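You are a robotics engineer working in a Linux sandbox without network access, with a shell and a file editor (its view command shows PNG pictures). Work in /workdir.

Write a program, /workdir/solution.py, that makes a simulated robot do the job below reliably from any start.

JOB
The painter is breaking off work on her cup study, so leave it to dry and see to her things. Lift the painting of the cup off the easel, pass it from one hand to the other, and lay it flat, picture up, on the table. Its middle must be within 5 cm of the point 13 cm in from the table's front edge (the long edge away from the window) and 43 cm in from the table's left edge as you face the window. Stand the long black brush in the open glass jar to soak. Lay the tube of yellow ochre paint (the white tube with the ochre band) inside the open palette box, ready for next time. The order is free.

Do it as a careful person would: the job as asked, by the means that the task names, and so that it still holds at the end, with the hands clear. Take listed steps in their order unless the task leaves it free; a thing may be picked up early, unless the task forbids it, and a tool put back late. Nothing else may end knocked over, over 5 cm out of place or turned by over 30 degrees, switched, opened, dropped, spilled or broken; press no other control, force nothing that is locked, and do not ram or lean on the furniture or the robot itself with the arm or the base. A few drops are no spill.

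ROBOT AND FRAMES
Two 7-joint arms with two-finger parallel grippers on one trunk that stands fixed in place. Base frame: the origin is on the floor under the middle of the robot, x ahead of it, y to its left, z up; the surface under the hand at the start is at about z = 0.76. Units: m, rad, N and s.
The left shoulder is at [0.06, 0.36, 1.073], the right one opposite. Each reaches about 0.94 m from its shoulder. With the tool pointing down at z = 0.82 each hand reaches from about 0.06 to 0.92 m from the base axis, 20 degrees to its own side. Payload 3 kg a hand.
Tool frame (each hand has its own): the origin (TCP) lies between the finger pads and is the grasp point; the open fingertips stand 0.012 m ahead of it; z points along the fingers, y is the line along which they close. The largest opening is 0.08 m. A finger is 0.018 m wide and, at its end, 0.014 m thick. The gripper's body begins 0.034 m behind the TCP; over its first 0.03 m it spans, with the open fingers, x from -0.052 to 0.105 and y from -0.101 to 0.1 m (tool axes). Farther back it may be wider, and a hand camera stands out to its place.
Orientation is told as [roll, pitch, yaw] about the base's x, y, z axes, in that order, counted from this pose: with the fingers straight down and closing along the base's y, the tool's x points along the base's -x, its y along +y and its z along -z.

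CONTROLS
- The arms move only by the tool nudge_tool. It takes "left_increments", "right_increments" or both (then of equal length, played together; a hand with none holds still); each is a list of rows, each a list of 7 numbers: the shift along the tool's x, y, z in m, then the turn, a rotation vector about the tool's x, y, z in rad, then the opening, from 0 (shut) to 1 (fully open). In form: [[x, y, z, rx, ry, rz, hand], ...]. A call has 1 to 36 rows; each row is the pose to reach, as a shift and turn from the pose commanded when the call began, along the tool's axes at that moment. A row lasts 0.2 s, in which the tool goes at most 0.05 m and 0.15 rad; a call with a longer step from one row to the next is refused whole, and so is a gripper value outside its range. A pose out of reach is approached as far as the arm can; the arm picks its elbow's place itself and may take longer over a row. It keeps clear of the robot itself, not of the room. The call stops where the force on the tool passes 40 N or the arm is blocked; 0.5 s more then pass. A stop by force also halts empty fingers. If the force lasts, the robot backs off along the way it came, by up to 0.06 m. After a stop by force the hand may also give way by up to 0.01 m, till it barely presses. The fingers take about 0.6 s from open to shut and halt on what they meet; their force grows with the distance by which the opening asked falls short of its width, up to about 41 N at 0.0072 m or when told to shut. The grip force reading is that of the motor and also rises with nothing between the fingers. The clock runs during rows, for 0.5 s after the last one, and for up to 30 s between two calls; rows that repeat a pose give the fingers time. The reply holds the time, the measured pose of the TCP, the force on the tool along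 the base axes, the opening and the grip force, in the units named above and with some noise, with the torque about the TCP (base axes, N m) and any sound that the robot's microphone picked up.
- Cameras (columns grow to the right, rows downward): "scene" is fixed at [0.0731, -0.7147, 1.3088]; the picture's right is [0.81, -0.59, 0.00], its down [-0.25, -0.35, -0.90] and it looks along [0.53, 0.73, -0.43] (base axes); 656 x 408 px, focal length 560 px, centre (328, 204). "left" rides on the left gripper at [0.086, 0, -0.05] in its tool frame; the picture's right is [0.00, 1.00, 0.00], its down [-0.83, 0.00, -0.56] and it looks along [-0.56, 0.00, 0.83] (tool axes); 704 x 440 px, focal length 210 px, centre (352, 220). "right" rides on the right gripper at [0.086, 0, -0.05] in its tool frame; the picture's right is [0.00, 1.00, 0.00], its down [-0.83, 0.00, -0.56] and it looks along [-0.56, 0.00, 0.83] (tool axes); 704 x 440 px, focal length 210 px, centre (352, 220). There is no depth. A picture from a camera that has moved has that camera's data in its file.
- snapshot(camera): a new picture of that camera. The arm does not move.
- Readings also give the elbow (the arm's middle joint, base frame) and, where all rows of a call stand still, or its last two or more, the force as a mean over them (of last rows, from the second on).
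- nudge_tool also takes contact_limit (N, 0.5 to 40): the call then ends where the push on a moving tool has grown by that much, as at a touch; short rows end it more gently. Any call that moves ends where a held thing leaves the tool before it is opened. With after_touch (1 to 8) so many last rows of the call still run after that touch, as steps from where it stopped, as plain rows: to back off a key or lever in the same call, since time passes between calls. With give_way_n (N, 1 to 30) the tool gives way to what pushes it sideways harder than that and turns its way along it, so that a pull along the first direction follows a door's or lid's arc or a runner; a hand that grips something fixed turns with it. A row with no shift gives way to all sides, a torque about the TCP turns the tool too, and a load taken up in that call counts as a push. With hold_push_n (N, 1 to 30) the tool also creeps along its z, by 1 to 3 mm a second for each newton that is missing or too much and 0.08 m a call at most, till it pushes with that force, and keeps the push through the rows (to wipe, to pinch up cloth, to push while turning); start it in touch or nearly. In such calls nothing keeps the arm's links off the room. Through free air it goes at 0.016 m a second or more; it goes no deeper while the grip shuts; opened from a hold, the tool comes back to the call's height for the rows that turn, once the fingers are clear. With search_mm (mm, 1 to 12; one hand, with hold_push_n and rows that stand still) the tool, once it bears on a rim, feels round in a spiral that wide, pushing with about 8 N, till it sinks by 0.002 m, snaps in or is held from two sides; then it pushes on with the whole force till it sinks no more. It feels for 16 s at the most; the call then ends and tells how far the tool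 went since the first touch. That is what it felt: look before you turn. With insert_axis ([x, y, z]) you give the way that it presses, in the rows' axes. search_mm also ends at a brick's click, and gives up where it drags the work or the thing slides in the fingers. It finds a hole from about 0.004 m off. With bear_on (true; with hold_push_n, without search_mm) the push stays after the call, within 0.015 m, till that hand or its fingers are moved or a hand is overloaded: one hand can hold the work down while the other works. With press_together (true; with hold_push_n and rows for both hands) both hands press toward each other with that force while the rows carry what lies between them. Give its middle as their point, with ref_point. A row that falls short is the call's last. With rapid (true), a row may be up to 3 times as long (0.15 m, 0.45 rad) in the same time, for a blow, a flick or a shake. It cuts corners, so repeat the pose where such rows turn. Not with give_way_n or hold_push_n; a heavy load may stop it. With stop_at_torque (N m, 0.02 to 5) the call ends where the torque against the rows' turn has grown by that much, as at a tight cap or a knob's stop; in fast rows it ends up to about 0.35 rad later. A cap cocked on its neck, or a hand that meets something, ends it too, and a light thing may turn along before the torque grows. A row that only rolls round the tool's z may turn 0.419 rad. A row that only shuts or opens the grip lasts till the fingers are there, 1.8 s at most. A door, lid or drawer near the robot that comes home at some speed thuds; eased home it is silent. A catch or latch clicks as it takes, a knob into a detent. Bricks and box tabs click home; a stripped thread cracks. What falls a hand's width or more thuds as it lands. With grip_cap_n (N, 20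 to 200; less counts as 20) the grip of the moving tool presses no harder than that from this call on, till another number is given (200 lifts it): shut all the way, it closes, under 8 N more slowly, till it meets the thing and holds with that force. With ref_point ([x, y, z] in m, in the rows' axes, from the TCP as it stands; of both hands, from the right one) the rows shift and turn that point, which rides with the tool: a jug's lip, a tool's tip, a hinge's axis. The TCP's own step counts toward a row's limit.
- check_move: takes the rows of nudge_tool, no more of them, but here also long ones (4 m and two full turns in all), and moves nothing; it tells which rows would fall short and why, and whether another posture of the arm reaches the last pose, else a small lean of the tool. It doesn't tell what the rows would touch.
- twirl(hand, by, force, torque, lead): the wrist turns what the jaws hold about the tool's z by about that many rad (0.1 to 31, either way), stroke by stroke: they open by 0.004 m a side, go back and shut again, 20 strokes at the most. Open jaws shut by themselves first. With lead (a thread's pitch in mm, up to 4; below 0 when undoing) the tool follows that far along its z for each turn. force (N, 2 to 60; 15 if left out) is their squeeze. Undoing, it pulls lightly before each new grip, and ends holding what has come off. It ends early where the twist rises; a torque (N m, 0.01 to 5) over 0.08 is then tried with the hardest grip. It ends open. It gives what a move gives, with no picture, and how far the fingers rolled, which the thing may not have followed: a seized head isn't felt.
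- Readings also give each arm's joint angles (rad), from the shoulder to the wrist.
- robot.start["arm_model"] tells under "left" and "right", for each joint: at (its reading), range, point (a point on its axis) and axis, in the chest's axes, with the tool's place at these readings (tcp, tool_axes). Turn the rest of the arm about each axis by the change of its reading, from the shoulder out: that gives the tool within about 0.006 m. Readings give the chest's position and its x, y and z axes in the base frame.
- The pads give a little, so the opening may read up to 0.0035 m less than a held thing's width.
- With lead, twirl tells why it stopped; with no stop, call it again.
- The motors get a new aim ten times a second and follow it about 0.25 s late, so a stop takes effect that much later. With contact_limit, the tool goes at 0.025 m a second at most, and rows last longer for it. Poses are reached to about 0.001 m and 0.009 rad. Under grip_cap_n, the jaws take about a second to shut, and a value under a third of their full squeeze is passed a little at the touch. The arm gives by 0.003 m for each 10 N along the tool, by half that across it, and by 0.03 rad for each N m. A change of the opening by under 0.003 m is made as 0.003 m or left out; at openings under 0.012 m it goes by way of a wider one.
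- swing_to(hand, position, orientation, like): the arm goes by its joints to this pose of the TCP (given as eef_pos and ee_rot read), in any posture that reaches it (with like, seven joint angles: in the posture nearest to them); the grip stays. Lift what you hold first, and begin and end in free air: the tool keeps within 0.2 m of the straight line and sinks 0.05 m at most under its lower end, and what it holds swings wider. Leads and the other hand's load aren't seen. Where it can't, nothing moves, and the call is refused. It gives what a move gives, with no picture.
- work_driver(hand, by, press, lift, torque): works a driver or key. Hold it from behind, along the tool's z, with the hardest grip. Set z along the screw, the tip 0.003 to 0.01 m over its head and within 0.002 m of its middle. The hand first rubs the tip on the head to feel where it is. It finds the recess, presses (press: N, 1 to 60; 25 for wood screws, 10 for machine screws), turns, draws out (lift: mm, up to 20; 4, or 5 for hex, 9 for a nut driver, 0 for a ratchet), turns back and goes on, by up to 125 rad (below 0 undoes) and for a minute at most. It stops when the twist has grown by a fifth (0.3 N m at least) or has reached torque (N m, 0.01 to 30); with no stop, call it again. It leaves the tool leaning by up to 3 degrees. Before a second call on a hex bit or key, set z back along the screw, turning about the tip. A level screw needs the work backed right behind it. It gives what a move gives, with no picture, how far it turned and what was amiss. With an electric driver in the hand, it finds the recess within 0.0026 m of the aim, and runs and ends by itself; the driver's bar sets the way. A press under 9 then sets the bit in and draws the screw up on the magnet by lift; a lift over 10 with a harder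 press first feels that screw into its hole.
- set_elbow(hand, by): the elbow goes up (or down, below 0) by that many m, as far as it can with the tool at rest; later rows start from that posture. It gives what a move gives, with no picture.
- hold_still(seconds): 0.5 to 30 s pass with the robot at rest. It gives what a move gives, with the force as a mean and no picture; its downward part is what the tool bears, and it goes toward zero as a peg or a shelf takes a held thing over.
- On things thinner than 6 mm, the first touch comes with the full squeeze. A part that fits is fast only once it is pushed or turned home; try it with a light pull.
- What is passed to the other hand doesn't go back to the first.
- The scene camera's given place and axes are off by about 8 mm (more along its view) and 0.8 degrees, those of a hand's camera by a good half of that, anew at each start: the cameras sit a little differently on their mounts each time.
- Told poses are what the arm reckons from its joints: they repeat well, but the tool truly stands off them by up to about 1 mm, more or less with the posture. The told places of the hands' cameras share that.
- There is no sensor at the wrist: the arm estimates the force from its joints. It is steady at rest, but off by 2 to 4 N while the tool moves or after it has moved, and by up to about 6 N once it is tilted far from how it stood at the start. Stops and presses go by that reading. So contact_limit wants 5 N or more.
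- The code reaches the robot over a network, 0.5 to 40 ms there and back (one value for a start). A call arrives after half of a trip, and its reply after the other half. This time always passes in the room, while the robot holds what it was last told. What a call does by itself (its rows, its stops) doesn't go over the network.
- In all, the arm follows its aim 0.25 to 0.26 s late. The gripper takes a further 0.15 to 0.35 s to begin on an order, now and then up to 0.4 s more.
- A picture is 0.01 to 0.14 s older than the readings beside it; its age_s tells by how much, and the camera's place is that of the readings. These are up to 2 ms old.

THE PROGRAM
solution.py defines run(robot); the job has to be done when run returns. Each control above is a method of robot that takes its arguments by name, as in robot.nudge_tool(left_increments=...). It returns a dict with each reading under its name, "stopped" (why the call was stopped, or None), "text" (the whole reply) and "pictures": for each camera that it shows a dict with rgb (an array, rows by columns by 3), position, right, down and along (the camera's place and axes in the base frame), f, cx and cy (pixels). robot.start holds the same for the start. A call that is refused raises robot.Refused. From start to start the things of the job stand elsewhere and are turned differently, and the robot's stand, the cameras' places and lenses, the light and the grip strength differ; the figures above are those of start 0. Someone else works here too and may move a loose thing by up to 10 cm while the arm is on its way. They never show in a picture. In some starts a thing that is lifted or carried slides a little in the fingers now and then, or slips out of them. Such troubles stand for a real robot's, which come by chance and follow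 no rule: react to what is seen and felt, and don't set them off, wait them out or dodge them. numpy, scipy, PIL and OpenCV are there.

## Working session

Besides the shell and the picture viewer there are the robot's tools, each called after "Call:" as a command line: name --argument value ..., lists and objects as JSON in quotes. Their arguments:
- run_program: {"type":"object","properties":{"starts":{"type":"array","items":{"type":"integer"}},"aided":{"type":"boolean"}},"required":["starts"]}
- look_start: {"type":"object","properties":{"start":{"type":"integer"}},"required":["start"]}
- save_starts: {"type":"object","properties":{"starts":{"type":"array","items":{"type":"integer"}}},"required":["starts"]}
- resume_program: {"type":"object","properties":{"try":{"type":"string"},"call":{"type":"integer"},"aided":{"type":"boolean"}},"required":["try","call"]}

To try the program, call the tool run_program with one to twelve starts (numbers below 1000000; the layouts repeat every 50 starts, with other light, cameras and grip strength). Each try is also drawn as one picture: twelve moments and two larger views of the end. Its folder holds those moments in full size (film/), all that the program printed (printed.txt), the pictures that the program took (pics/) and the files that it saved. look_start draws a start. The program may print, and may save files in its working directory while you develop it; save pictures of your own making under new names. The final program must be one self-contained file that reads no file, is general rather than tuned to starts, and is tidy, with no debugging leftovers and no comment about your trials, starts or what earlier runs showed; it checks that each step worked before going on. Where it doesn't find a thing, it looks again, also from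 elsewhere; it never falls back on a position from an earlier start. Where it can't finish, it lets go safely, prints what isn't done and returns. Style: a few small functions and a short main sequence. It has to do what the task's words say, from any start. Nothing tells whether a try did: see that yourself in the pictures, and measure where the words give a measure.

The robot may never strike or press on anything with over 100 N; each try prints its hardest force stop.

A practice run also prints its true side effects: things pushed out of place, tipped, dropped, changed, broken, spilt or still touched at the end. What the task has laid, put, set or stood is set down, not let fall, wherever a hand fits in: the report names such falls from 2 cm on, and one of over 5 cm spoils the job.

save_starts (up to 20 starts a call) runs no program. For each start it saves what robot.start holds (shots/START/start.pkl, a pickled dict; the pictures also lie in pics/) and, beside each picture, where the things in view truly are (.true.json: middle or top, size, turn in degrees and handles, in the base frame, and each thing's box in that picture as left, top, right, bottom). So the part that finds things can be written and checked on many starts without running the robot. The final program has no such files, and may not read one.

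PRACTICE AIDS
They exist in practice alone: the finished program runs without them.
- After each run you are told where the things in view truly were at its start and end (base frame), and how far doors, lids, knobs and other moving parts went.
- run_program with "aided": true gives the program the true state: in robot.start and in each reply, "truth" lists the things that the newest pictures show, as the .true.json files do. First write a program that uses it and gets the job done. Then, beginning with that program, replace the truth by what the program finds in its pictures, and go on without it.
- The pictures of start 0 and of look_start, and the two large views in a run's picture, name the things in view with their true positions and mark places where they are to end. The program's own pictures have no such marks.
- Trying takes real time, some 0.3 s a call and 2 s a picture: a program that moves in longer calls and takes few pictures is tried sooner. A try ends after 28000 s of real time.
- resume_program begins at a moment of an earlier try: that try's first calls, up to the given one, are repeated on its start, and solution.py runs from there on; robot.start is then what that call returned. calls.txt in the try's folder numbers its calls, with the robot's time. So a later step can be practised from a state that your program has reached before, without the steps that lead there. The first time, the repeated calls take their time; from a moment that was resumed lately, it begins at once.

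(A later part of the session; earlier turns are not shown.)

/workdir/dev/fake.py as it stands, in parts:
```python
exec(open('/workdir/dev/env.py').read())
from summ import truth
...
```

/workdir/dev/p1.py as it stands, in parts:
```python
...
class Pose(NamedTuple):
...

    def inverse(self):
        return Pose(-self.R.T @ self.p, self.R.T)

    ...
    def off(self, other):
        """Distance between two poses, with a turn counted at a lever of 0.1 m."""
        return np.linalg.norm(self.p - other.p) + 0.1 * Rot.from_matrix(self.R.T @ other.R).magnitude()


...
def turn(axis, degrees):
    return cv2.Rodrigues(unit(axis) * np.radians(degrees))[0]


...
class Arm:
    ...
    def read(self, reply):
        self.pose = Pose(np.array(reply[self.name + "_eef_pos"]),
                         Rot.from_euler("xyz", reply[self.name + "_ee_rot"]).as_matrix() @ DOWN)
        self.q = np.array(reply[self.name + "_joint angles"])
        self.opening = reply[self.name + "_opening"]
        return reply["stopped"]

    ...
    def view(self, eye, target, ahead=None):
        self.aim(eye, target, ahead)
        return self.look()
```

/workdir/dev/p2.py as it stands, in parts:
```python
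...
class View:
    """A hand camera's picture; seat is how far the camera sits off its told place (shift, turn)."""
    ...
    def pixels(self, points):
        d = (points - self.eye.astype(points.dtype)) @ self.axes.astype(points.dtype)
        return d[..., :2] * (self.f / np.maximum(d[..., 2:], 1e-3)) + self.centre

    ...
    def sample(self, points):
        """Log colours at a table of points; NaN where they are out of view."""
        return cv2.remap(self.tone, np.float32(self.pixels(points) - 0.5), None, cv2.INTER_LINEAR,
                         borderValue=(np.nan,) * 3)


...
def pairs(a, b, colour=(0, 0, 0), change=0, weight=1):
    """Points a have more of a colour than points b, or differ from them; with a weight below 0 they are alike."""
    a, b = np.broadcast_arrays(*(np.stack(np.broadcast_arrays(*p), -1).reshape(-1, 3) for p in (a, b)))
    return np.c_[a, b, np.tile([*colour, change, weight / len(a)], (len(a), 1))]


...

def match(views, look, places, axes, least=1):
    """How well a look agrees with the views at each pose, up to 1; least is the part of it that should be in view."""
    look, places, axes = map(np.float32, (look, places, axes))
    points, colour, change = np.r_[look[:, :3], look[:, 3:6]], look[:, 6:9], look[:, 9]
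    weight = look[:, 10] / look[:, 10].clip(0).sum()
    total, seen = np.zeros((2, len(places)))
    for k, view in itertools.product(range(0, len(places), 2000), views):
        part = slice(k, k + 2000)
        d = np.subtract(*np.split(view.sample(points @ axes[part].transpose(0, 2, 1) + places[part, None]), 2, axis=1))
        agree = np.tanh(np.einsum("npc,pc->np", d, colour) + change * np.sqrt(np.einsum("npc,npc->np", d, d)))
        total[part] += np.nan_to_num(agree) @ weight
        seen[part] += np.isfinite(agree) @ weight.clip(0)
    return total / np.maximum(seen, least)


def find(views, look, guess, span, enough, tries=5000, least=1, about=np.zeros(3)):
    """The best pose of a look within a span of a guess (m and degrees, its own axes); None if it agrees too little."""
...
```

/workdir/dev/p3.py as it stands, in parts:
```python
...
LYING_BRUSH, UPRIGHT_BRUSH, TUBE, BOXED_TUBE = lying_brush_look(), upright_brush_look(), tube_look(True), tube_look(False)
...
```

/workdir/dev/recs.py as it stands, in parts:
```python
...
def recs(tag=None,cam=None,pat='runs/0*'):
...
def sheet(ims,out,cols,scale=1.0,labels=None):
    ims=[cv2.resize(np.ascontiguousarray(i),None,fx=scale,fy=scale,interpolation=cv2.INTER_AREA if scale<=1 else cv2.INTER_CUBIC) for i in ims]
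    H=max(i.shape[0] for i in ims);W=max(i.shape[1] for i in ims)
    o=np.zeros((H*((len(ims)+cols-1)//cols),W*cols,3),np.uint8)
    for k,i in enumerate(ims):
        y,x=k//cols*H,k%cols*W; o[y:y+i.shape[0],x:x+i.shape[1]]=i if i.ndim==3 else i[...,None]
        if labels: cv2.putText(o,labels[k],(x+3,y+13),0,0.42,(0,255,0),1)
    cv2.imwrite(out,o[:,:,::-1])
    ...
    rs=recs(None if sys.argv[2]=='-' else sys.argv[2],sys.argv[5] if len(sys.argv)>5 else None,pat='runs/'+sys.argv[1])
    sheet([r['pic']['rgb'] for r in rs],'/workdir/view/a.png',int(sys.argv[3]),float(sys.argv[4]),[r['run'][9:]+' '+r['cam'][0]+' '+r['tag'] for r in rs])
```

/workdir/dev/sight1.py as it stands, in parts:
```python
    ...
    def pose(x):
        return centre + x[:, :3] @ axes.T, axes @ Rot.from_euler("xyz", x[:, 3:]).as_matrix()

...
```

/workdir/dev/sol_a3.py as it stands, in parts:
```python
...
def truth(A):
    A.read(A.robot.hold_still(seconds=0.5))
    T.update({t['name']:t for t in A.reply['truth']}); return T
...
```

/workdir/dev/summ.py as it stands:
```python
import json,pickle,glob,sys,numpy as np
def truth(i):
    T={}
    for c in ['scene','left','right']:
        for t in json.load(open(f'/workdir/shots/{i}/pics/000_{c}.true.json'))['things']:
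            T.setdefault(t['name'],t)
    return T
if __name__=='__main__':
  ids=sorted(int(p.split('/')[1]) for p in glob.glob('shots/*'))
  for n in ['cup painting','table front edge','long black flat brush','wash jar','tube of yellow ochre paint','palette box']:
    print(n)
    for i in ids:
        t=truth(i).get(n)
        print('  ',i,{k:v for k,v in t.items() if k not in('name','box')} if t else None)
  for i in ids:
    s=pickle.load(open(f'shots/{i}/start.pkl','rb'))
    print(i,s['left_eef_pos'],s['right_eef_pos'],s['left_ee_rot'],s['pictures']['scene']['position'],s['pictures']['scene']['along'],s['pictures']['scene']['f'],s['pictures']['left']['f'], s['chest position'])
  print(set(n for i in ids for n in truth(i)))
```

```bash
    tube = search(right, viewpoints[1::-1] + viewpoints[2:], "tube", TUBE, Pose(np.array([0.7, -0.25, TABLE + 0.007])), [0.35, 0.3, 0, 0, 0, 180], 0.65, 300000)
    view = right.view(tube.p + [-0.13, 0, 0.25], tube.p)
    tube = find([view], TUBE, tube, [0.12, 0.12, 0, 0, 0, 180], 0.7, 60000)
    if not tube:
        raise Trouble("the tube is not where it was seen")
    left.aim(box.p + [-0.05, 0.33, 0.32], box.p)
    hold = pick_tube(right, tube, box)
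    for _ in range(3):
        spot = Pose((box @ Pose(np.array([0.025, -0.035, 0.006]))).p, tube.R)
        right.move(spot @ hold.inverse() + Z * 0.05, 0.025)
        seen = find([left.look()], BOX, box, [0.12, 0.12, 0, 0, 0, 35], 0.4, 20000) or box
        box, moved = seen, seen.off(box) > 0.015
        if not moved:
            break
    right.move(spot @ hold.inverse() + Z * 0.02, 0.015)
    right.feel(spot @ hold.inverse())
    right.jaws(right.opening + 0.02)
    right.move(right.pose + Z * 0.15)
    if not find([right.view(box.p + [-0.05, 0, 0.3], box.p)], BOXED_TUBE, spot, [0.04, 0.04, 0, 0, 0, 45], 0.5):
        raise Trouble("the tube was not seen in the box")


# ---------------------------------------------------------------- the job

def let_go(arm):
    """Puts back or sets down what a hand holds, and draws the hand away."""
    if arm.holds():
        if arm.taken_at and arm.pose.off(arm.taken_at) > 0.1:
            arm.travel(arm.taken_at + Z * 0.08, 0.025)
        arm.feel(arm.taken_at or arm.pose + Z * (TABLE - arm.pose.p[2]))
    if arm.pose.p[2] < 1.0:
        arm.jaws(arm.opening + 0.015)
        arm.play(between(arm.pose, arm.pose.back(0.06), 0.015))
    arm.park()
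    arm.jaws(0.08)


def attempt(task, step, arms, *arguments):
    """Tries a step up to three times, clearing the hands after each try."""
    failures = Trouble, arms[0].robot.Refused
    for _ in range(3):
        try:
            result, why = step(*arms, *arguments), None
        except failures as trouble:
            result, why = None, trouble
        for arm in sorted(arms, key=Arm.holds):
            try:
                let_go(arm)
            except failures as trouble:
                print(f"The {arm.name} hand could not be cleared: {trouble}")
        if not why:
            return result
    print(f"Not done: {task} ({why})")


def run(robot):
    arms = Arm(robot, "left"), Arm(robot, "right")
    for arm in arms:
        arm.park()
    corner = attempt("the whole job", survey, arms)
    if corner:
        attempt("laying the painting on the table", dry_painting, arms, corner)
        attempt("standing the brush in the jar", soak_brush, arms, corner)
        attempt("laying the tube in the palette box", stow_tube, arms, corner)
E
cat > dev/harness.py <<'E'


# ======== dev harness
import pickle, sys, time
np.set_printoptions(precision=3, suppress=True, linewidth=190)
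LOG = open('log.txt', 'w'); PICS = []; FINDS = []; NOW = [0]; TR = {}
def log(*a): print('%6.1f' % NOW[0], *a, file=LOG, flush=True)
def who():
    f = sys._getframe(2)
    while f.f_code.co_name in ('search', 'held_painting', 'see_jar', 'play', 'follow', 'move', 'feel', 'travel', 'jaws', 'swing', 'aim', 'view', 'look', '_read', 'wrapped', '<lambda>'): f = f.f_back
    return '%s:%d' % (f.f_code.co_name, f.f_lineno)
def ypr(R): return np.round(Rot.from_matrix(R).as_euler('xyz', degrees=True), 1)
_read0 = Arm.read
def _read(self, reply):
    s = _read0(self, reply); NOW[0] = reply['time_s']
    TR.update({t['name']: t for t in reply.get('truth', [])})
    if s: log('  STOP', self.name, who(), s[:70], self.pose.p, 'o', self.opening)
    for line in reply['text'].split('\n'):
        if 'sound' in line.lower(): log('  !', who(), line[:150])
    return s
Arm.read = _read
_look0 = Arm.look
def wrapped(self):
    v = _look0(self); v.n = len(PICS); PICS.append(dict(cam=self.name, pic=v.picture, who=who(), pose=tuple(self.pose), q=self.q)); return v
Arm.look = wrapped
_find0 = find
def find(views, look, guess, span, enough, tries=5000, least=1, about=np.zeros(3)):
    r = _find0(views, look, guess, span, -9, tries, least, about); s = match(views, look, r.p[None], r.R[None], least)[0]
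    name = next((k for k, v in globals().items() if v is look), 'part')
    FINDS.append(dict(name=name, views=[v.n for v in views], guess=tuple(guess), span=span, enough=enough, tries=tries, least=least, about=about, found=tuple(r), score=s, who=who()))
    log('find', name, who(), [v.n for v in views], '%.2f' % s, 'ok' if s > enough else 'NO', r.p, ypr(r.R), 'off %.3f' % r.off(guess))
    return r if s > enough else None
def _note(name):
    f0 = getattr(Arm, name)
    def wrapped(self, *a, **k):
        r = f0(self, *a, **k)
        if name != 'reaches' or not r: log(' ', name, self.name[0], who(), r, self.pose.p, 'o', self.opening, 'q', self.q.round(2))
        return r
    setattr(Arm, name, wrapped)
for _n in ('grasp', 'feel', 'reaches'): _note(_n)
_swing0 = Arm.swing
def _swing(self, goal, like):
    if like is not ELBOW_UP: log('  SWING', self.name, who(), goal.p)
    return _swing0(self, goal, like)
Arm.swing = _swing
_attempt0 = attempt
def attempt(task, step, arms, *a):
    def wrapped(*b):
        log('==', step.__name__)
        try: return step(*b)
        except Exception as e:
            log('TROUBLE', e); print('T', step.__name__, e); raise
    return _attempt0(task, wrapped, arms, *a)
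_cal0 = calibrate; SEATS = {}
def calibrate(g):
    s = _cal0(g); SEATS.update(left=s[0], right=s[1]); log('seats', s.ravel() * 1000); return s
_run0 = run
def run(robot):
    try: _run0(robot)
    finally: pickle.dump(dict(pics=PICS, finds=FINDS, seats=SEATS), open('dump.pkl', 'wb'))
E
cat > dev/build.sh <<'E'
cd /workdir
if [ "$1" = final ]; then cat dev/p1.py dev/p2.py dev/p3.py > solution.py; else cat dev/p1.py dev/p2.py dev/p3.py dev/harness.py > solution.py; fi
python -c "import ast;ast.parse(open('solution.py').read())" && wc -l solution.py
E
sh dev/build.sh
```

```text
836 solution.py
```

Call:
run_program --starts '[602]'

```text
start 602: the program crashed; ended at 88 s after 73 calls; force stops 0; side effects: canvas is still touched; canvas doesn't lie flat; picture: runs/018_start602/film.png
truly, at the start (base frame, m): cup painting middle [0.718, 0.073, 0.86], turned -74.0 degrees; table front edge top [0.33, -0.2, 0.76], turned -90.0 degrees; long black flat brush middle [0.249, -0.349, 0.764], turned 109.0 degrees; wash jar top [0.58, 0.28, 0.764], turned -90.0 degrees; tube of yellow ochre paint middle [0.8, -0.327, 0.767], turned -90.0 degrees; palette top [0.546, -0.318, 0.764], turned -92.0 degrees; varnish spray button middle [0.485, 0.585, 0.917], slid to -0.0 (shut 0.0, open 0.003); can of picture varnish middle [0.485, 0.585, 0.834], turned -90.0 degrees; palette box middle [0.546, -0.318, 0.777], turned -92.0 degrees; blob of yellow ochre paint middle [0.606, -0.382, 0.773], slid to -0.0 (shut 0.0, open 0.002); blob of yellow paint middle [0.611, -0.443, 0.773], slid to -0.0 (shut 0.0, open 0.002); blob of crimson paint middle [0.619, -0.291, 0.772], slid to -0.0 (shut 0.0, open 0.002); blob of white paint middle [0.637, -0.299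, 0.775], slid to -0.0 (shut 0.0, open 0.002); blob of orange paint middle [0.629, -0.264, 0.776], slid to -0.0 (shut 0.0, open 0.002); red round brush middle [0.623, -0.504, 0.763], turned -1.0 degrees; blob of brown paint middle [0.564, -0.183, 0.773], slid to -0.0 (shut 0.0, open 0.002)
truly, at the end (base frame, m): cup painting middle [0.727, 0.075, 0.885], turned -73.0 degrees; table front edge top [0.33, -0.2, 0.76], turned -90.0 degrees; long black flat brush middle [0.249, -0.349, 0.764], turned 109.0 degrees; wash jar top [0.58, 0.28, 0.764], turned -90.0 degrees; tube of yellow ochre paint middle [0.8, -0.327, 0.767], turned -90.0 degrees; palette top [0.546, -0.318, 0.764], turned -92.0 degrees; table easel middle [0.725, 0.074, 0.842], turned -73.0 degrees; brush wash jar middle [0.58, 0.28, 0.806], turned -90.0 degrees; black paint rag middle [0.593, 0.056, 0.766], its own corners [[0.501, 0.185, 0.761], [0.531, -0.051, 0.762], [0.695, -0.056, 0.761], [0.657, 0.144, 0.772]], 71% lying open; white coffee cup middle [0.89, -0.013, 0.798], turned -90.0 degrees; sheet of cream drawing paper middle [0.87, 0.001, 0.76], its own corners [[0.724, 0.189, 0.76], [0.725, -0.188, 0.76], [1.015, -0.188, 0.76], [1.015, 0.189, 0.76]], 100% lying open; white saucer middle [0.89, -0.003, 0.77], turned -90.0 degrees; remote red power key middle [0.646, -0.058, 0.78], slid to -0.0 (shut 0.0, open 0.001); eraser middle [0.485, 0.25, 0.766], turned -80.0 degrees; remote up key middle [0.628, -0.073, 0.78], slid to -0.0 (shut 0.0, open 0.001); remote round blue key middle [0.618, -0.073, 0.78], slid to -0.0 (shut 0.0, open 0.001)
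truly, parts that move: varnish spray button slides from 0 (shut) to 3 (open) mm: -0 at the start, -0 to -0 on the way, -0 at the end; blob of yellow ochre paint slides from 0 (shut) to 2 (open) mm: -0 at the start, -0 to -0 on the way, -0 at the end; blob of yellow paint slides from 0 (shut) to 2 (open) mm: -0 at the start, -0 to -0 on the way, -0 at the end; blob of crimson paint slides from 0 (shut) to 2 (open) mm: -0 at the start, -0 to -0 on the way, -0 at the end; blob of white paint slides from 0 (shut) to 2 (open) mm: -0 at the start, -0 to -0 on the way, -0 at the end; blob of orange paint slides from 0 (shut) to 2 (open) mm: -0 at the start, -0 to -0 on the way, -0 at the end; blob of brown paint slides from 0 (shut) to 2 (open) mm: -0 at the start, -0 to -0 on the way, -0 at the end; blob of violet paint slides from 0 (shut) to 2 (open) mm: -0 at the start, -0 to -0 on the way, -0 at the end
T dry_painting setting an array element with a sequence. The requested array has an inhomogeneous shape after 2 dimensions. The detected shape was (2, 3) + inhomogeneous part.
Traceback (most recent call last):
  File "solution.py", line 835, in run
    try: _run0(robot)
         ~~~~~^^^^^^^
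  File "solution.py", line 774, in run
    attempt("laying the painting on the table", dry_painting, arms, corner)
    ~~~~~~~^^^^^^^^^^^^^^^^^^^^^^^^^^^^^^^^^^^^^^^^^^^^^^^^^^^^^^^^^^^^^^^^
  File "solution.py", line 829, in attempt
    return _attempt0(task, wrapped, arms, *a)
  File "solution.py", line 755, in attempt
    result, why = step(*arms, *arguments), None
                  ~~~~^^^^^^^^^^^^^^^^^^^
  File "solution.py", line 826, in wrapped
    try: return step(*b)
                ~~~~^^^^
  File "solution.py", line 521, in dry_painting
    hold = pass_painting(left, right, lift_painting(left, right))
                                      ~~~~~~~~~~~~~^^^^^^^^^^^^^
  File "solution.py", line 462, in lift_painting
    left.move(left.pose + Z * 0.06 - X * 0.02, 0.02)
              ~~~~~~~~~~~~~~~~~~~~~^~~~~~~~~~
ValueError: setting an array element with a sequence. The requested array has an inhomogeneous shape after 2 dimensions. The detected shape was (2, 3) + inhomogeneous part.
```

```bash
cd /workdir && python - <<'E'
s=open('dev/p1.py').read()
s=s.replace("""    def inverse(self):""","""    def __sub__(self, shift):
        return Pose(self.p - shift, self.R)

    def inverse(self):""")
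open('dev/p1.py','w').write(s)
E
sh dev/build.sh; cat runs/018_start602/log.txt
```

```text
839 solution.py
   5.1 == survey
  47.8 seats [ 4.939 -1.657  1.859  1.235  1.344 -5.443  8.975  2.616 -8.205  1.319  3.578  5.579]
  47.8 find CORNER survey:431 [0, 1, 5, 6] 0.67 ok [0.203 0.629 0.76 ] [0.  0.  0.1] off 0.120
  58.2 == dry_painting
  65.4 find PAINTING lift_painting:446 [10, 11] 0.92 ok [0.719 0.073 0.86 ] [ 53.4   0.6 -73.7] off 0.097
  71.5 find PAINTING lift_painting:448 [12] 0.92 ok [0.718 0.074 0.859] [ 52.7   0.6 -73.7] off 0.003
  82.1 find PAINTING lift_painting:453 [13] 0.93 ok [0.72  0.073 0.859] [ 51.8   1.8 -73.1] off 0.004
  85.3   feel l lift_painting:457 False [0.723 0.175 0.906] o 0.044 q [ 0.03  0.73 -0.03  1.81  1.81  1.39  1.26]
  87.0   grasp l lift_painting:459 None [0.723 0.175 0.905] o 0.0036 q [ 0.03  0.73 -0.03  1.8   1.81  1.4   1.26]
  88.4 TROUBLE setting an array element with a sequence. The requested array has an inhomogeneous shape after 2 dimensions. The detected shape was (2, 3) + inhomogeneous part.
```

Call:
run_program --starts '[602]'

```text
start 602: the program ran to its end; ended at 507 s after 349 calls; force stops 0; side effects: none; picture: runs/019_start602/film.png
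truly, at the start (base frame, m): cup painting middle [0.718, 0.073, 0.86], turned -74.0 degrees; table front edge top [0.33, -0.2, 0.76], turned -90.0 degrees; long black flat brush middle [0.249, -0.349, 0.764], turned 109.0 degrees; wash jar top [0.58, 0.28, 0.764], turned -90.0 degrees; tube of yellow ochre paint middle [0.8, -0.327, 0.767], turned -90.0 degrees; palette top [0.546, -0.318, 0.764], turned -92.0 degrees; varnish spray button middle [0.485, 0.585, 0.917], slid to -0.0 (shut 0.0, open 0.003); can of picture varnish middle [0.485, 0.585, 0.834], turned -90.0 degrees; palette box middle [0.546, -0.318, 0.777], turned -92.0 degrees; blob of yellow ochre paint middle [0.606, -0.382, 0.773], slid to -0.0 (shut 0.0, open 0.002); blob of yellow paint middle [0.611, -0.443, 0.773], slid to -0.0 (shut 0.0, open 0.002); blob of crimson paint middle [0.619, -0.291, 0.772], slid to -0.0 (shut 0.0, open 0.002); blob of white paint middle [0.637, -0.299, 0.775], slid to -0.0 (shut 0.0, open 0.002); blob of orange paint middle [0.629, -0.264, 0.776], slid to -0.0 (shut 0.0, open 0.002); red round brush middle [0.623, -0.504, 0.763], turned -1.0 degrees; blob of brown paint middle [0.564, -0.183, 0.773], slid to -0.0 (shut 0.0, open 0.002)
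truly, at the end (base frame, m): cup painting middle [0.332, 0.206, 0.762], turned -90.0 degrees; table front edge top [0.33, -0.2, 0.76], turned -90.0 degrees; long black flat brush middle [0.297, -0.13, 0.764], turned -88.0 degrees; wash jar top [0.58, 0.28, 0.764], turned -90.0 degrees; tube of yellow ochre paint middle [0.509, -0.341, 0.777], turned -90.0 degrees; palette top [0.546, -0.318, 0.764], turned -92.0 degrees; varnish spray button middle [0.485, 0.585, 0.917], slid to -0.0 (shut 0.0, open 0.003); can of picture varnish middle [0.485, 0.585, 0.834], turned -90.0 degrees; work lamp head middle [0.658, -0.729, 1.251], turned to -29.2 degrees (shut -35.0, open 0.0); brush wash jar middle [0.58, 0.28, 0.806], turned -90.0 degrees; eraser middle [0.485, 0.25, 0.766], turned -80.0 degrees; blank canvas panel middle [0.625, 0.44, 0.762], turned -88.0 degrees; cap of the yellow ochre paint tube middle [0.508, -0.392, 0.783], turned -90.0 degrees; steel oil dipper middle [0.635, -0.625, 0.773], turned -90.0 degrees; belly of the yellow ochre paint tube middle [0.509, -0.345, 0.782], turned to 0.0 degrees (shut 0.0, open 4.0); wide green brush middle [0.61, -0.554, 0.767], turned 9.0 degrees
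truly, parts that move: varnish spray button slides from 0 (shut) to 3 (open) mm: -0 at the start, -0 to -0 on the way, -0 at the end; blob of yellow ochre paint slides from 0 (shut) to 2 (open) mm: -0 at the start, -0 to -0 on the way, -0 at the end; blob of yellow paint slides from 0 (shut) to 2 (open) mm: -0 at the start, -0 to -0 on the way, -0 at the end; blob of crimson paint slides from 0 (shut) to 2 (open) mm: -0 at the start, -0 to -0 on the way, -0 at the end; blob of white paint slides from 0 (shut) to 2 (open) mm: -0 at the start, -0 to -0 on the way, -0 at the end; blob of orange paint slides from 0 (shut) to 2 (open) mm: -0 at the start, -0 to -0 on the way, -0 at the end; blob of brown paint slides from 0 (shut) to 2 (open) mm: -0 at the start, -0 to -0 on the way, -0 at the end; blob of violet paint slides from 0 (shut) to 2 (open) mm: -0 at the start, -0 to -0 on the way, -0 at the end
T soak_brush it slipped from the right hand
T soak_brush the brush was not seen in the hand
T soak_brush the brush was not seen in the hand
Not done: standing the brush in the jar (the brush was not seen in the hand)
```

```bash
cd /workdir && sed -n '9,200p' runs/019_start602/log.txt | cut -c1-175
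```

```text
  88.7   grasp l lift_painting:462 None [0.719 0.174 0.907] o 0.0036 q [ 0.02  0.73 -0.02  1.82  1.82  1.42  1.2 ]
 101.2 find PAINTING pass_painting:480 [14] 0.97 ok [0.46  0.079 0.972] [  0.6   1.1 -67.4] off 0.005
 110.2   grasp r pass_painting:489 None [ 0.497 -0.011  0.97 ] o 0.0036 q [-0.07  0.5   0.39  2.11  1.38  1.5  -0.99]
 127.6 find PAINTING lay_painting:504 [15] 0.93 ok [0.335 0.258 0.904] [  4.5 -60.1 -92.4] off 0.007
 131.1   STOP right lay_painting:506 stopped in row 5 (right hand): the force on the tool changed by as muc [0.334 0.209 0.952] o 0.0036
 131.1   feel r lay_painting:506 True [0.334 0.209 0.952] o 0.0036 q [0.71 0.3  0.44 2.2  0.54 0.23 0.64]
 132.1 find PAINTING lay_painting:507 [16] 0.92 ok [0.336 0.26  0.873] [ -3.8 -58.  -88.8] off 0.014
 136.7   grasp r lay_painting:511 None [0.337 0.199 0.972] o 0.0034 q [0.66 0.24 0.47 2.22 0.6  0.25 0.6 ]
 153.2 find PAINTING dry_painting:526 [17] 0.87 ok [0.331 0.206 0.762] [  0.    0.  -90.7] off 0.008
 169.4 == soak_brush
 178.2 find JAR soak_brush:639 [18, 19] 0.56 ok [0.583 0.28  0.837] [0. 0. 0.] off 0.106
 188.5 find LYING_BRUSH pick_brush:560 [20, 21] 0.79 ok [ 0.56  -0.549  0.765] [0.  0.  4.2] off 0.525
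 198.1   reaches l choose_brush_grip:549 False [0.42  0.451 1.1  ] o 0.0801 q [-0.09 -0.58 -0.14  2.55 -0.08  1.16 -0.18]
 205.1 find LYING_BRUSH pick_brush:566 [22] 0.53 ok [ 0.561 -0.546  0.765] [0.  0.  4.1] off 0.003
 208.2   STOP right pick_brush:571 stopped in row 4 (right hand): the force on the tool changed by as muc [ 0.711 -0.535  0.779] o 0.035
 208.2   feel r pick_brush:571 True [ 0.711 -0.535  0.779] o 0.035 q [-0.1   0.8  -0.17  1.68  0.2   0.67 -0.46]
 209.7 TROUBLE it slipped from the right hand
 219.9 == soak_brush
 228.7 find JAR soak_brush:639 [23, 24] 0.54 ok [0.583 0.279 0.837] [0. 0. 0.] off 0.107
 239.4 find LYING_BRUSH pick_brush:560 [25, 26] 0.79 ok [ 0.197 -0.206  0.765] [  0.    0.  -70.2] off 0.394
 249.4   reaches l choose_brush_grip:549 False [0.42  0.451 1.1  ] o 0.0801 q [-0.09 -0.58 -0.14  2.55 -0.08  1.16 -0.18]
 249.4   reaches l choose_brush_grip:549 False [0.42  0.451 1.1  ] o 0.0801 q [-0.09 -0.58 -0.14  2.55 -0.08  1.16 -0.18]
 249.4   reaches r choose_brush_grip:549 False [ 0.36 -0.6   1.1 ] o 0.0798 q [-0.26 -0.57 -0.36  2.51 -0.21  1.18 -0.5 ]
 249.4   reaches r choose_brush_grip:549 False [ 0.36 -0.6   1.1 ] o 0.0798 q [-0.26 -0.57 -0.36  2.51 -0.21  1.18 -0.5 ]
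 249.4   reaches r choose_brush_grip:549 False [ 0.36 -0.6   1.1 ] o 0.0798 q [-0.26 -0.57 -0.36  2.51 -0.21  1.18 -0.5 ]
 249.4   reaches r choose_brush_grip:549 False [ 0.36 -0.6   1.1 ] o 0.0798 q [-0.26 -0.57 -0.36  2.51 -0.21  1.18 -0.5 ]
 249.4   reaches r choose_brush_grip:549 False [ 0.36 -0.6   1.1 ] o 0.0798 q [-0.26 -0.57 -0.36  2.51 -0.21  1.18 -0.5 ]
 249.4   reaches r choose_brush_grip:549 False [ 0.36 -0.6   1.1 ] o 0.0798 q [-0.26 -0.57 -0.36  2.51 -0.21  1.18 -0.5 ]
 258.9 find LYING_BRUSH pick_brush:566 [27] 0.85 ok [ 0.2   -0.203  0.765] [  0.    0.  -71.1] off 0.006
 261.9   feel r pick_brush:571 False [ 0.271 -0.406  0.775] o 0.0344 q [-1.67 -1.    1.82  2.96  1.63  1.31 -3.32]
 263.4   grasp r pick_brush:572 None [ 0.271 -0.406  0.775] o 0.005 q [-1.67 -1.    1.82  2.96  1.63  1.31 -3.33]
 264.9   reaches r lay_brush_within_reach:583 False [ 0.27  -0.406  0.814] o 0.0048 q [-1.52 -1.02  1.61  3.01  1.48  1.36 -3.25]
 264.9   SWING right lay_brush_within_reach:583 [ 0.293 -0.068  0.825]
 271.9   feel r lay_brush_within_reach:585 False [ 0.292 -0.068  0.774] o 0.0048 q [ 0.89  0.31  0.04  2.57 -0.41  0.58 -3.4 ]
 286.7 find LYING_BRUSH pick_brush:560 [28, 29] 0.82 ok [ 0.291 -0.282  0.765] [ 0.   0.  89.5] off 0.422
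 303.6 find LYING_BRUSH pick_brush:566 [30] 0.62 ok [ 0.295 -0.28   0.765] [ 0.   0.  90.6] off 0.006
 306.5   feel l pick_brush:571 False [ 0.293 -0.065  0.772] o 0.0347 q [ 0.77  0.46  0.24  2.4  -0.36  0.31 -0.23]
 308.0   grasp l pick_brush:572 None [ 0.293 -0.064  0.772] o 0.005 q [ 0.76  0.46  0.25  2.4  -0.36  0.32 -0.23]
 325.1 find JAR stand_brush:608 [31] 0.52 ok [0.58  0.281 0.837] [0. 0. 0.] off 0.004
 329.9 find JAR stand_brush:612 [32] 0.53 ok [0.58  0.282 0.837] [0. 0. 0.] off 0.000
 329.9 find UPRIGHT_BRUSH stand_brush:613 [32] 0.59 NO [0.58  0.282 0.928] [ -0.7 -79.  -57.9] off 0.004
 329.9 TROUBLE the brush was not seen in the hand
 348.1   feel l let_go:745 False [ 0.294 -0.065  0.773] o 0.005 q [ 0.42  0.53  0.55  2.37 -0.74  0.41  0.04]
 357.3 == soak_brush
 366.1 find JAR soak_brush:639 [33, 34] 0.54 ok [0.584 0.28  0.837] [0. 0. 0.] off 0.106
 376.5 find LYING_BRUSH pick_brush:560 [35, 36] 0.82 ok [ 0.295 -0.282  0.765] [ 0.   0.  90.5] off 0.421
 393.8 find LYING_BRUSH pick_brush:566 [37] 0.69 ok [ 0.299 -0.284  0.765] [ 0.   0.  91.2] off 0.005
 396.6   feel l pick_brush:571 False [ 0.295 -0.069  0.772] o 0.0353 q [ 0.77  0.46  0.24  2.39 -0.36  0.32 -0.21]
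 398.1   grasp l pick_brush:572 None [ 0.295 -0.069  0.772] o 0.0053 q [ 0.77  0.46  0.24  2.39 -0.36  0.32 -0.21]
 414.2 find JAR stand_brush:608 [38] 0.52 ok [0.58  0.281 0.837] [0. 0. 0.] off 0.004
 419.0 find JAR stand_brush:612 [39] 0.54 ok [0.58  0.281 0.837] [0. 0. 0.] off 0.000
 419.0 find UPRIGHT_BRUSH stand_brush:613 [39] 0.60 NO [0.575 0.291 0.898] [ -0.  -75.3 -58.8] off 0.036
 419.0 TROUBLE the brush was not seen in the hand
 436.5   feel l let_go:745 False [ 0.295 -0.069  0.772] o 0.0053 q [ 0.47  0.52  0.5   2.36 -0.69  0.39  0.02]
 446.0 == stow_tube
 453.8 find BOX stow_tube:715 [40, 41] 0.88 ok [ 0.546 -0.317  0.77 ] [  0.    0.  -92.1] off 0.247
 460.7 find TUBE stow_tube:716 [42, 43] 0.82 ok [ 0.8   -0.325  0.767] [  0.    0.  -88.4] off 0.279
 466.6 find TUBE stow_tube:718 [44] 0.91 ok [ 0.799 -0.326  0.767] [  0.    0.  -92.5] off 0.009
 476.8 find TUBE pick_tube:700 [45] 0.85 ok [ 0.798 -0.324  0.767] [  0.    0.  -89.3] off 0.008
 480.1   feel r pick_tube:705 False [ 0.797 -0.347  0.778] o 0.0375 q [ 0.13  0.99 -0.15  1.32  0.17  0.84  1.55]
 482.0   grasp r pick_tube:706 None [ 0.797 -0.347  0.778] o 0.0263 q [ 0.13  0.99 -0.15  1.32  0.17  0.84  1.55]
 487.7 find BOX stow_tube:726 [46] 0.77 ok [ 0.545 -0.319  0.77 ] [  0.    0.  -92.2] off 0.002
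 491.3   STOP right stow_tube:731 stopped in row 5 (right hand): the force on the tool changed by as muc [ 0.508 -0.362  0.787] o 0.0263
 491.3   feel r stow_tube:731 True [ 0.508 -0.362  0.787] o 0.0263 q [ 0.2   0.34 -0.16  2.54  0.21  0.26  1.46]
 498.5 find BOXED_TUBE stow_tube:734 [47] 0.85 ok [ 0.494 -0.343  0.776] [  0.    0.  -64.2] off 0.065
```

View /workdir/runs/019_start602/film.png

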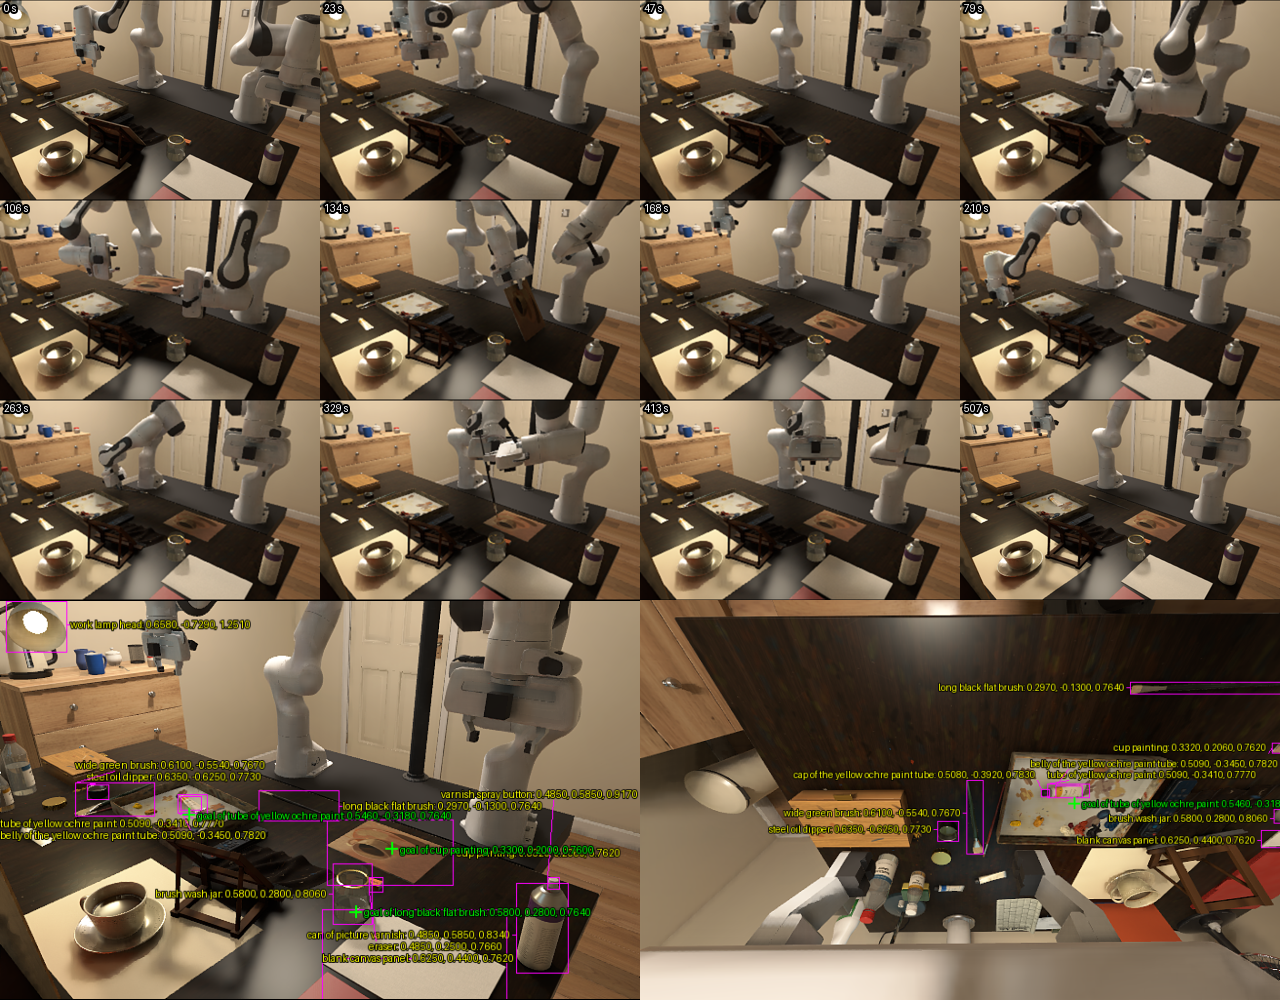

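```bash
cd /workdir && cat > dev/dump.py <<'E'
import sys,os,pickle,glob,time; sys.path.insert(0,'/workdir/dev')
from recs import sheet,recs
exec(open('/workdir/dev/p1.py').read()+open('/workdir/dev/p2.py').read()+open('/workdir/dev/p3.py').read())
from summ import truth
np.set_printoptions(precision=3,suppress=True,linewidth=190)
def load(run):
    f=glob.glob('/workdir/runs/%s/dump.pkl'%run); assert len(f)==1,f
    D=pickle.load(open(f[0],'rb')); D['run']=f[0].split('/')[-2]; D['layout']=int(D['run'].split('start')[1])%50
    D['V']=[View(p['pic'],D['seats'].get(p['cam'],np.zeros(6))) for p in D['pics']]; return D
def loadall(pat='*'): return [load(f.split('/')[-2]) for f in sorted(glob.glob('/workdir/runs/%s/dump.pkl'%pat))]
def gamma(rgb): return (16*np.sqrt(rgb.astype(float).clip(0,254))).astype(np.uint8)
def bright(t): return (16*np.sqrt(np.nan_to_num(np.exp(t)-6).clip(0,254))).astype(np.uint8)
def overlay(v,look=None,pose=None,k=1):
    im=cv2.resize(gamma(v.picture['rgb'][:330]),None,fx=k,fy=k,interpolation=cv2.INTER_CUBIC)
    if pose is not None:
        for P,col in((look[:,3:6],(0,120,255)),(look[:,:3],(0,255,0))):
            for x,y in v.pixels(P@pose.R.T+pose.p)*k:
                if 0<=x<im.shape[1] and 0<=y<im.shape[0]: im[int(y),int(x)]=col
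    return im
def patch(v,pose,x0,x1,hy,res,z=0):
    G=np.stack(np.broadcast_arrays(np.arange(x0,x1,res),np.arange(hy,-hy,-res)[:,None],z),-1)
    return bright(v.sample(G@pose.R.T+pose.p))
def ypr(R): return np.round(Rot.from_matrix(R).as_euler('xyz', degrees=True), 1)
if __name__=='__main__':
    D=load(sys.argv[1]); ims=[];lab=[]
    for n in map(int,sys.argv[2].split(',')):
        f=next((f for f in D['finds'][::-1] if n in f['views']),None)
        look=globals().get(f['name'],UPRIGHT_BRUSH) if f else None
        ims.append(overlay(D['V'][n],look,Pose(*f['found']) if f else None)); lab.append('%d %s %s'%(n,D['pics'][n]['who'],'%s %.2f'%(f['name'],f['score']) if f else ''))
    sheet(ims,'/workdir/view/a.png',int(sys.argv[3]),float(sys.argv[4]),lab)
E
python dev/dump.py '019*' 15,16,20,21,32,39 2 1.35
```

```text
(no output)
```

View /workdir/view/a.png

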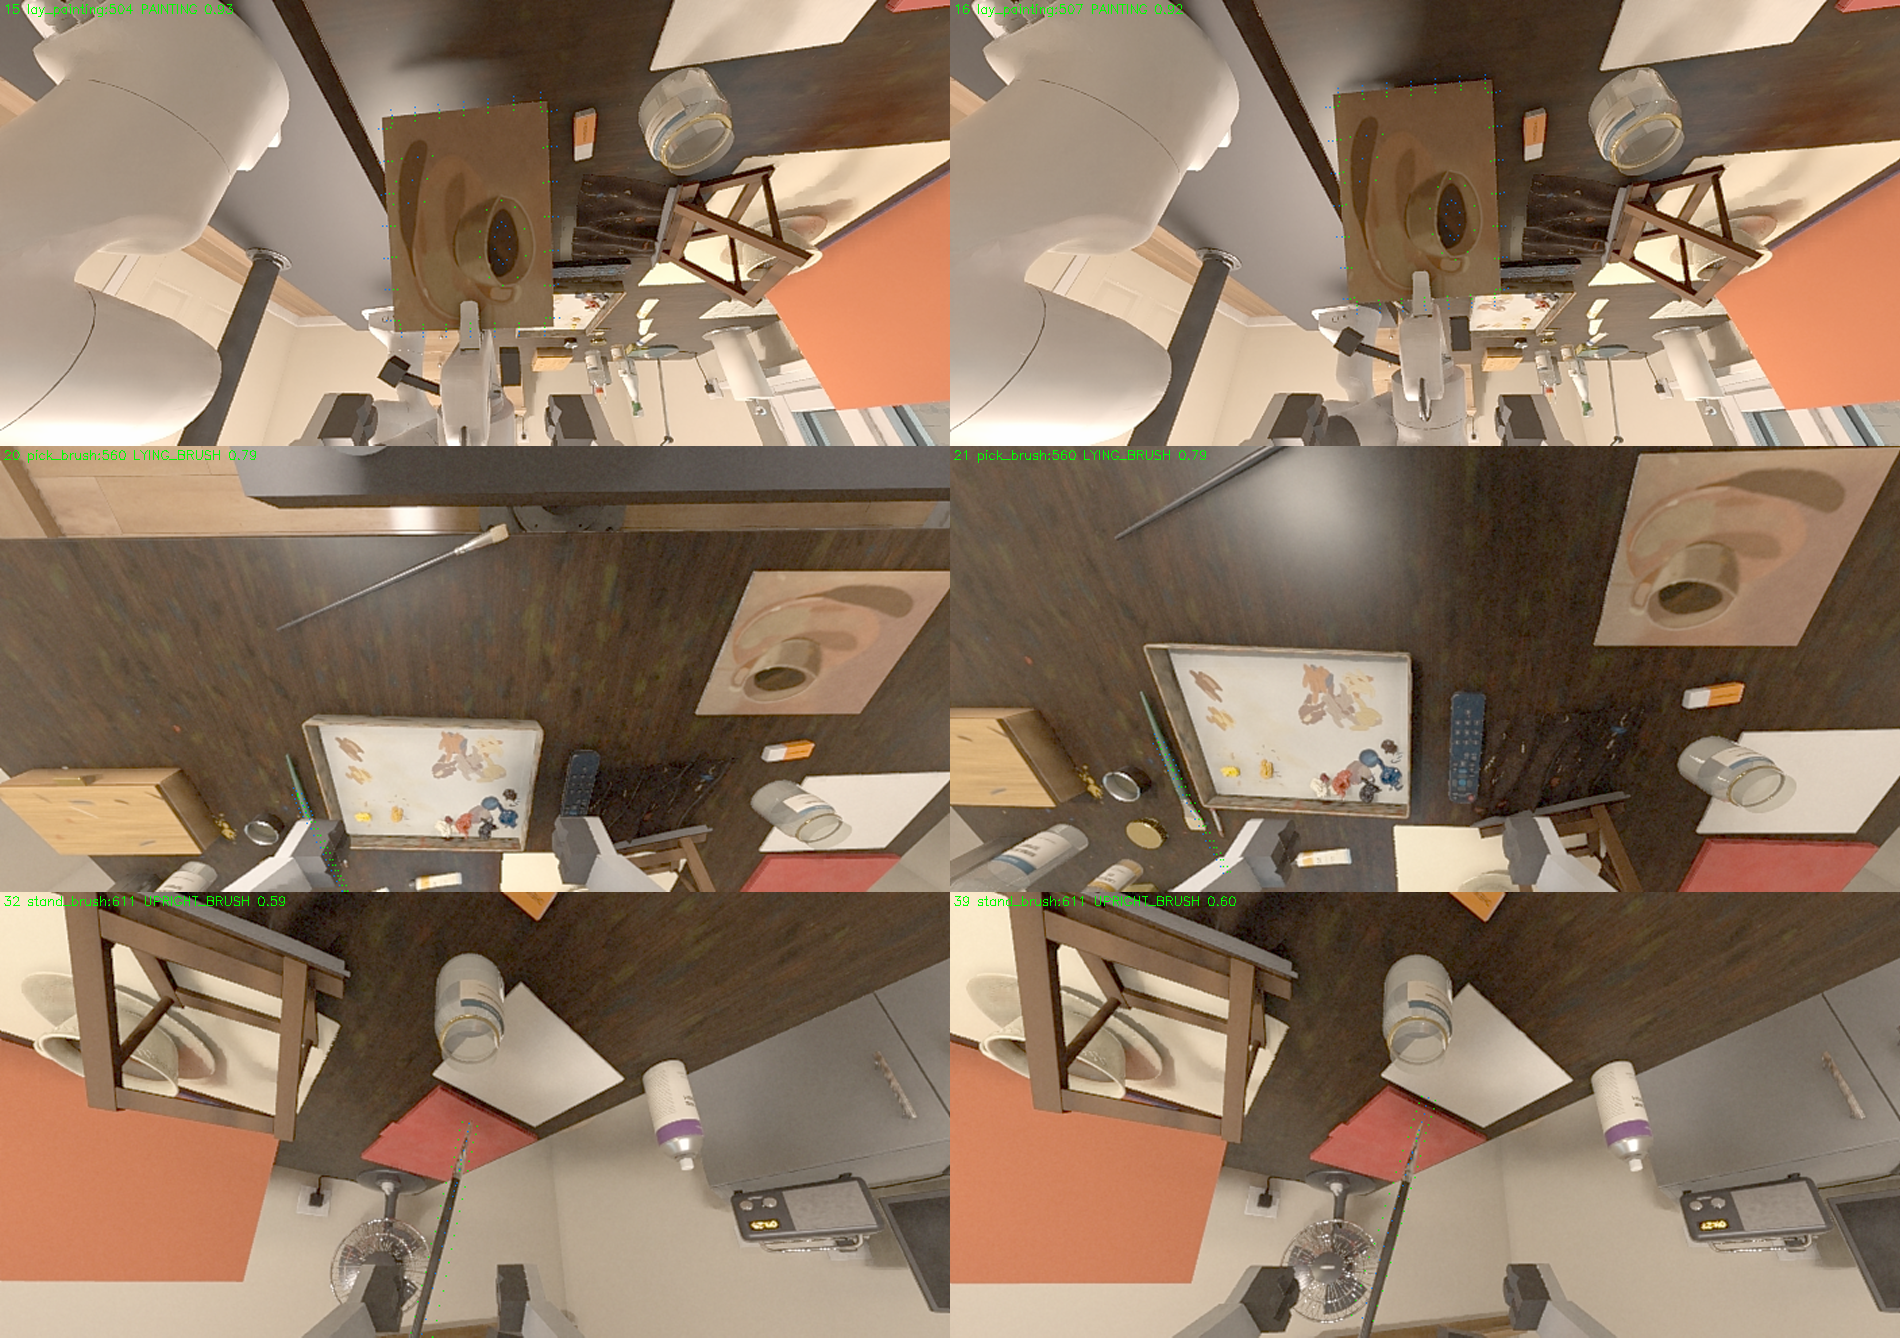

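```bash
cd /workdir && python - <<'E'
s=open('dev/p2.py').read()
a=s.index('def match('); b=s.index('def find(')
s=s[:a]+'''def match(views, look, places, axes, least=1):
    """How well a look agrees with the views at each pose, up to 1; least is the part of it that should be in view."""
    look, places, axes = map(np.float32, (look, places, axes))
    points, colour, change = np.r_[look[:, :3], look[:, 3:6]], look[:, 6:9], look[:, 9]
    weight, scores = look[:, 10] / look[:, 10].clip(0).sum(), []
    for k in range(0, len(places), 2000):
        placed = points @ axes[k:k + 2000].transpose(0, 2, 1) + places[k:k + 2000, None]
        d = np.subtract(*np.split(np.array([view.sample(placed) for view in views]), 2, axis=2))
        agree = np.tanh(np.einsum("vnpc,pc->vnp", d, colour) + change * np.sqrt(np.einsum("vnpc,vnpc->vnp", d, d)))
        seen = np.isfinite(agree).sum(0)
        scores.append(np.nansum(agree, 0) / seen.clip(1) @ weight / np.maximum((seen > 0) @ weight.clip(0), least))
    return np.concatenate(scores)


'''+s[b:]
open('dev/p2.py','w').write(s)
E
cat > /tmp/t.py <<'E'
exec(open('/workdir/dev/dump.py').read().split("if __name__")[0])
def seats(run): return pickle.load(open('/workdir/runs/%s/seats.pkl'%run,'rb'))
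cases=[]
for run in sorted({r['run'] for r in recs('survey0',pat='runs/016*')}):
    rs=recs('survey0,survey2','right','runs/'+run); t=rs[0]['all']['long black flat brush']
    cases.append((run,[View(r['pic'],seats(run)['right']) for r in rs],t))
D=load('019*'); cases.append(('602',[D['V'][20],D['V'][21]],truth(2)['long black flat brush']))
GREEN=np.array([-.5,1,-.5])
head, handle = np.linspace(0.004, 0.054, 6), np.linspace(0.07, 0.29, 14)
L2=np.vstack([LYING_BRUSH]+[pairs((handle[::2],0,0),(handle[::2],g,0),-4*GREEN,weight=1) for g in(.009,-.009)])
for name,vs,t in cases:
    P=turn(Z,t['yaw']+180); tp=Pose(np.r_[(t['centre']-P[:,0]*.1525)[:2],.765],P); print(name,end=' ')
    for L in(LYING_BRUSH,L2):
        sc=lambda r:match(vs,L,r.p[None],r.R[None])[0]
        a=find(vs,L,tp,[.01,.01,0,0,0,3],-1)
        saved=[v.tone for v in vs]
        g=find(vs,L,Pose(np.array([0.42, -0.05, .765])),[0.35, 0.65, 0, 0, 0, 180],-1,500000)
        for v in vs:
            v.tone=v.tone.copy(); px=v.pixels(np.array([tp.p,(tp@Pose(X*.3)).p])); m=np.zeros(v.tone.shape[:2],np.uint8); cv2.line(m,tuple(map(int,px[0])),tuple(map(int,px[1])),1,15); v.tone[m>0]=np.nan
        f=find(vs,L,Pose(np.array([0.42, -0.05, .765])),[0.35, 0.65, 0, 0, 0, 180],-1,500000)
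        for v,s in zip(vs,saved): v.tone=s
        print('true %.2f global %.2f (%.3f) false %.2f'%(sc(a),sc(g),g.off(tp),sc(f)),f.p[:2],'%.0f'%ypr(f.R)[2],end=' | ')
    print()
E
time python /tmp/t.py
```

```text
016_start252 true 0.85 global 0.85 (0.003) false 0.70 [ 0.706 -0.162] -92 | true 0.72 global 0.72 (0.004) false 0.60 [ 0.706 -0.162] -92 | 
016_start322 true 0.84 global 0.84 (0.003) false 0.64 [ 0.482 -0.542] -3 | true 0.72 global 0.72 (0.003) false 0.54 [ 0.673 -0.158] -89 | 
016_start388 true 0.91 global 0.91 (0.003) false 0.78 [ 0.759 -0.511] 177 | true 0.78 global 0.78 (0.005) false 0.77 [ 0.76  -0.511] 177 | 
016_start447 true 0.88 global 0.88 (0.003) false 0.72 [ 0.536 -0.499] -3 | true 0.74 global 0.74 (0.003) false 0.68 [ 0.793 -0.509] 178 | 
016_start510 true 0.90 global 0.90 (0.002) false 0.72 [ 0.587 -0.453] -3 | true 0.75 global 0.75 (0.002) false 0.67 [ 0.587 -0.453] -2 | 
016_start564 true 0.91 global 0.91 (0.002) false 0.74 [ 0.535 -0.447] -2 | true 0.77 global 0.77 (0.002) false 0.69 [ 0.535 -0.447] -2 | 
602 true 0.83 global 0.83 (0.004) false 0.65 [ 0.686 -0.515] 88 | true 0.70 global 0.70 (0.004) false 0.56 [ 0.686 -0.515] 88 | 
real	3m19.512s
user	3m43.981s
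sys	0m6.267s
```

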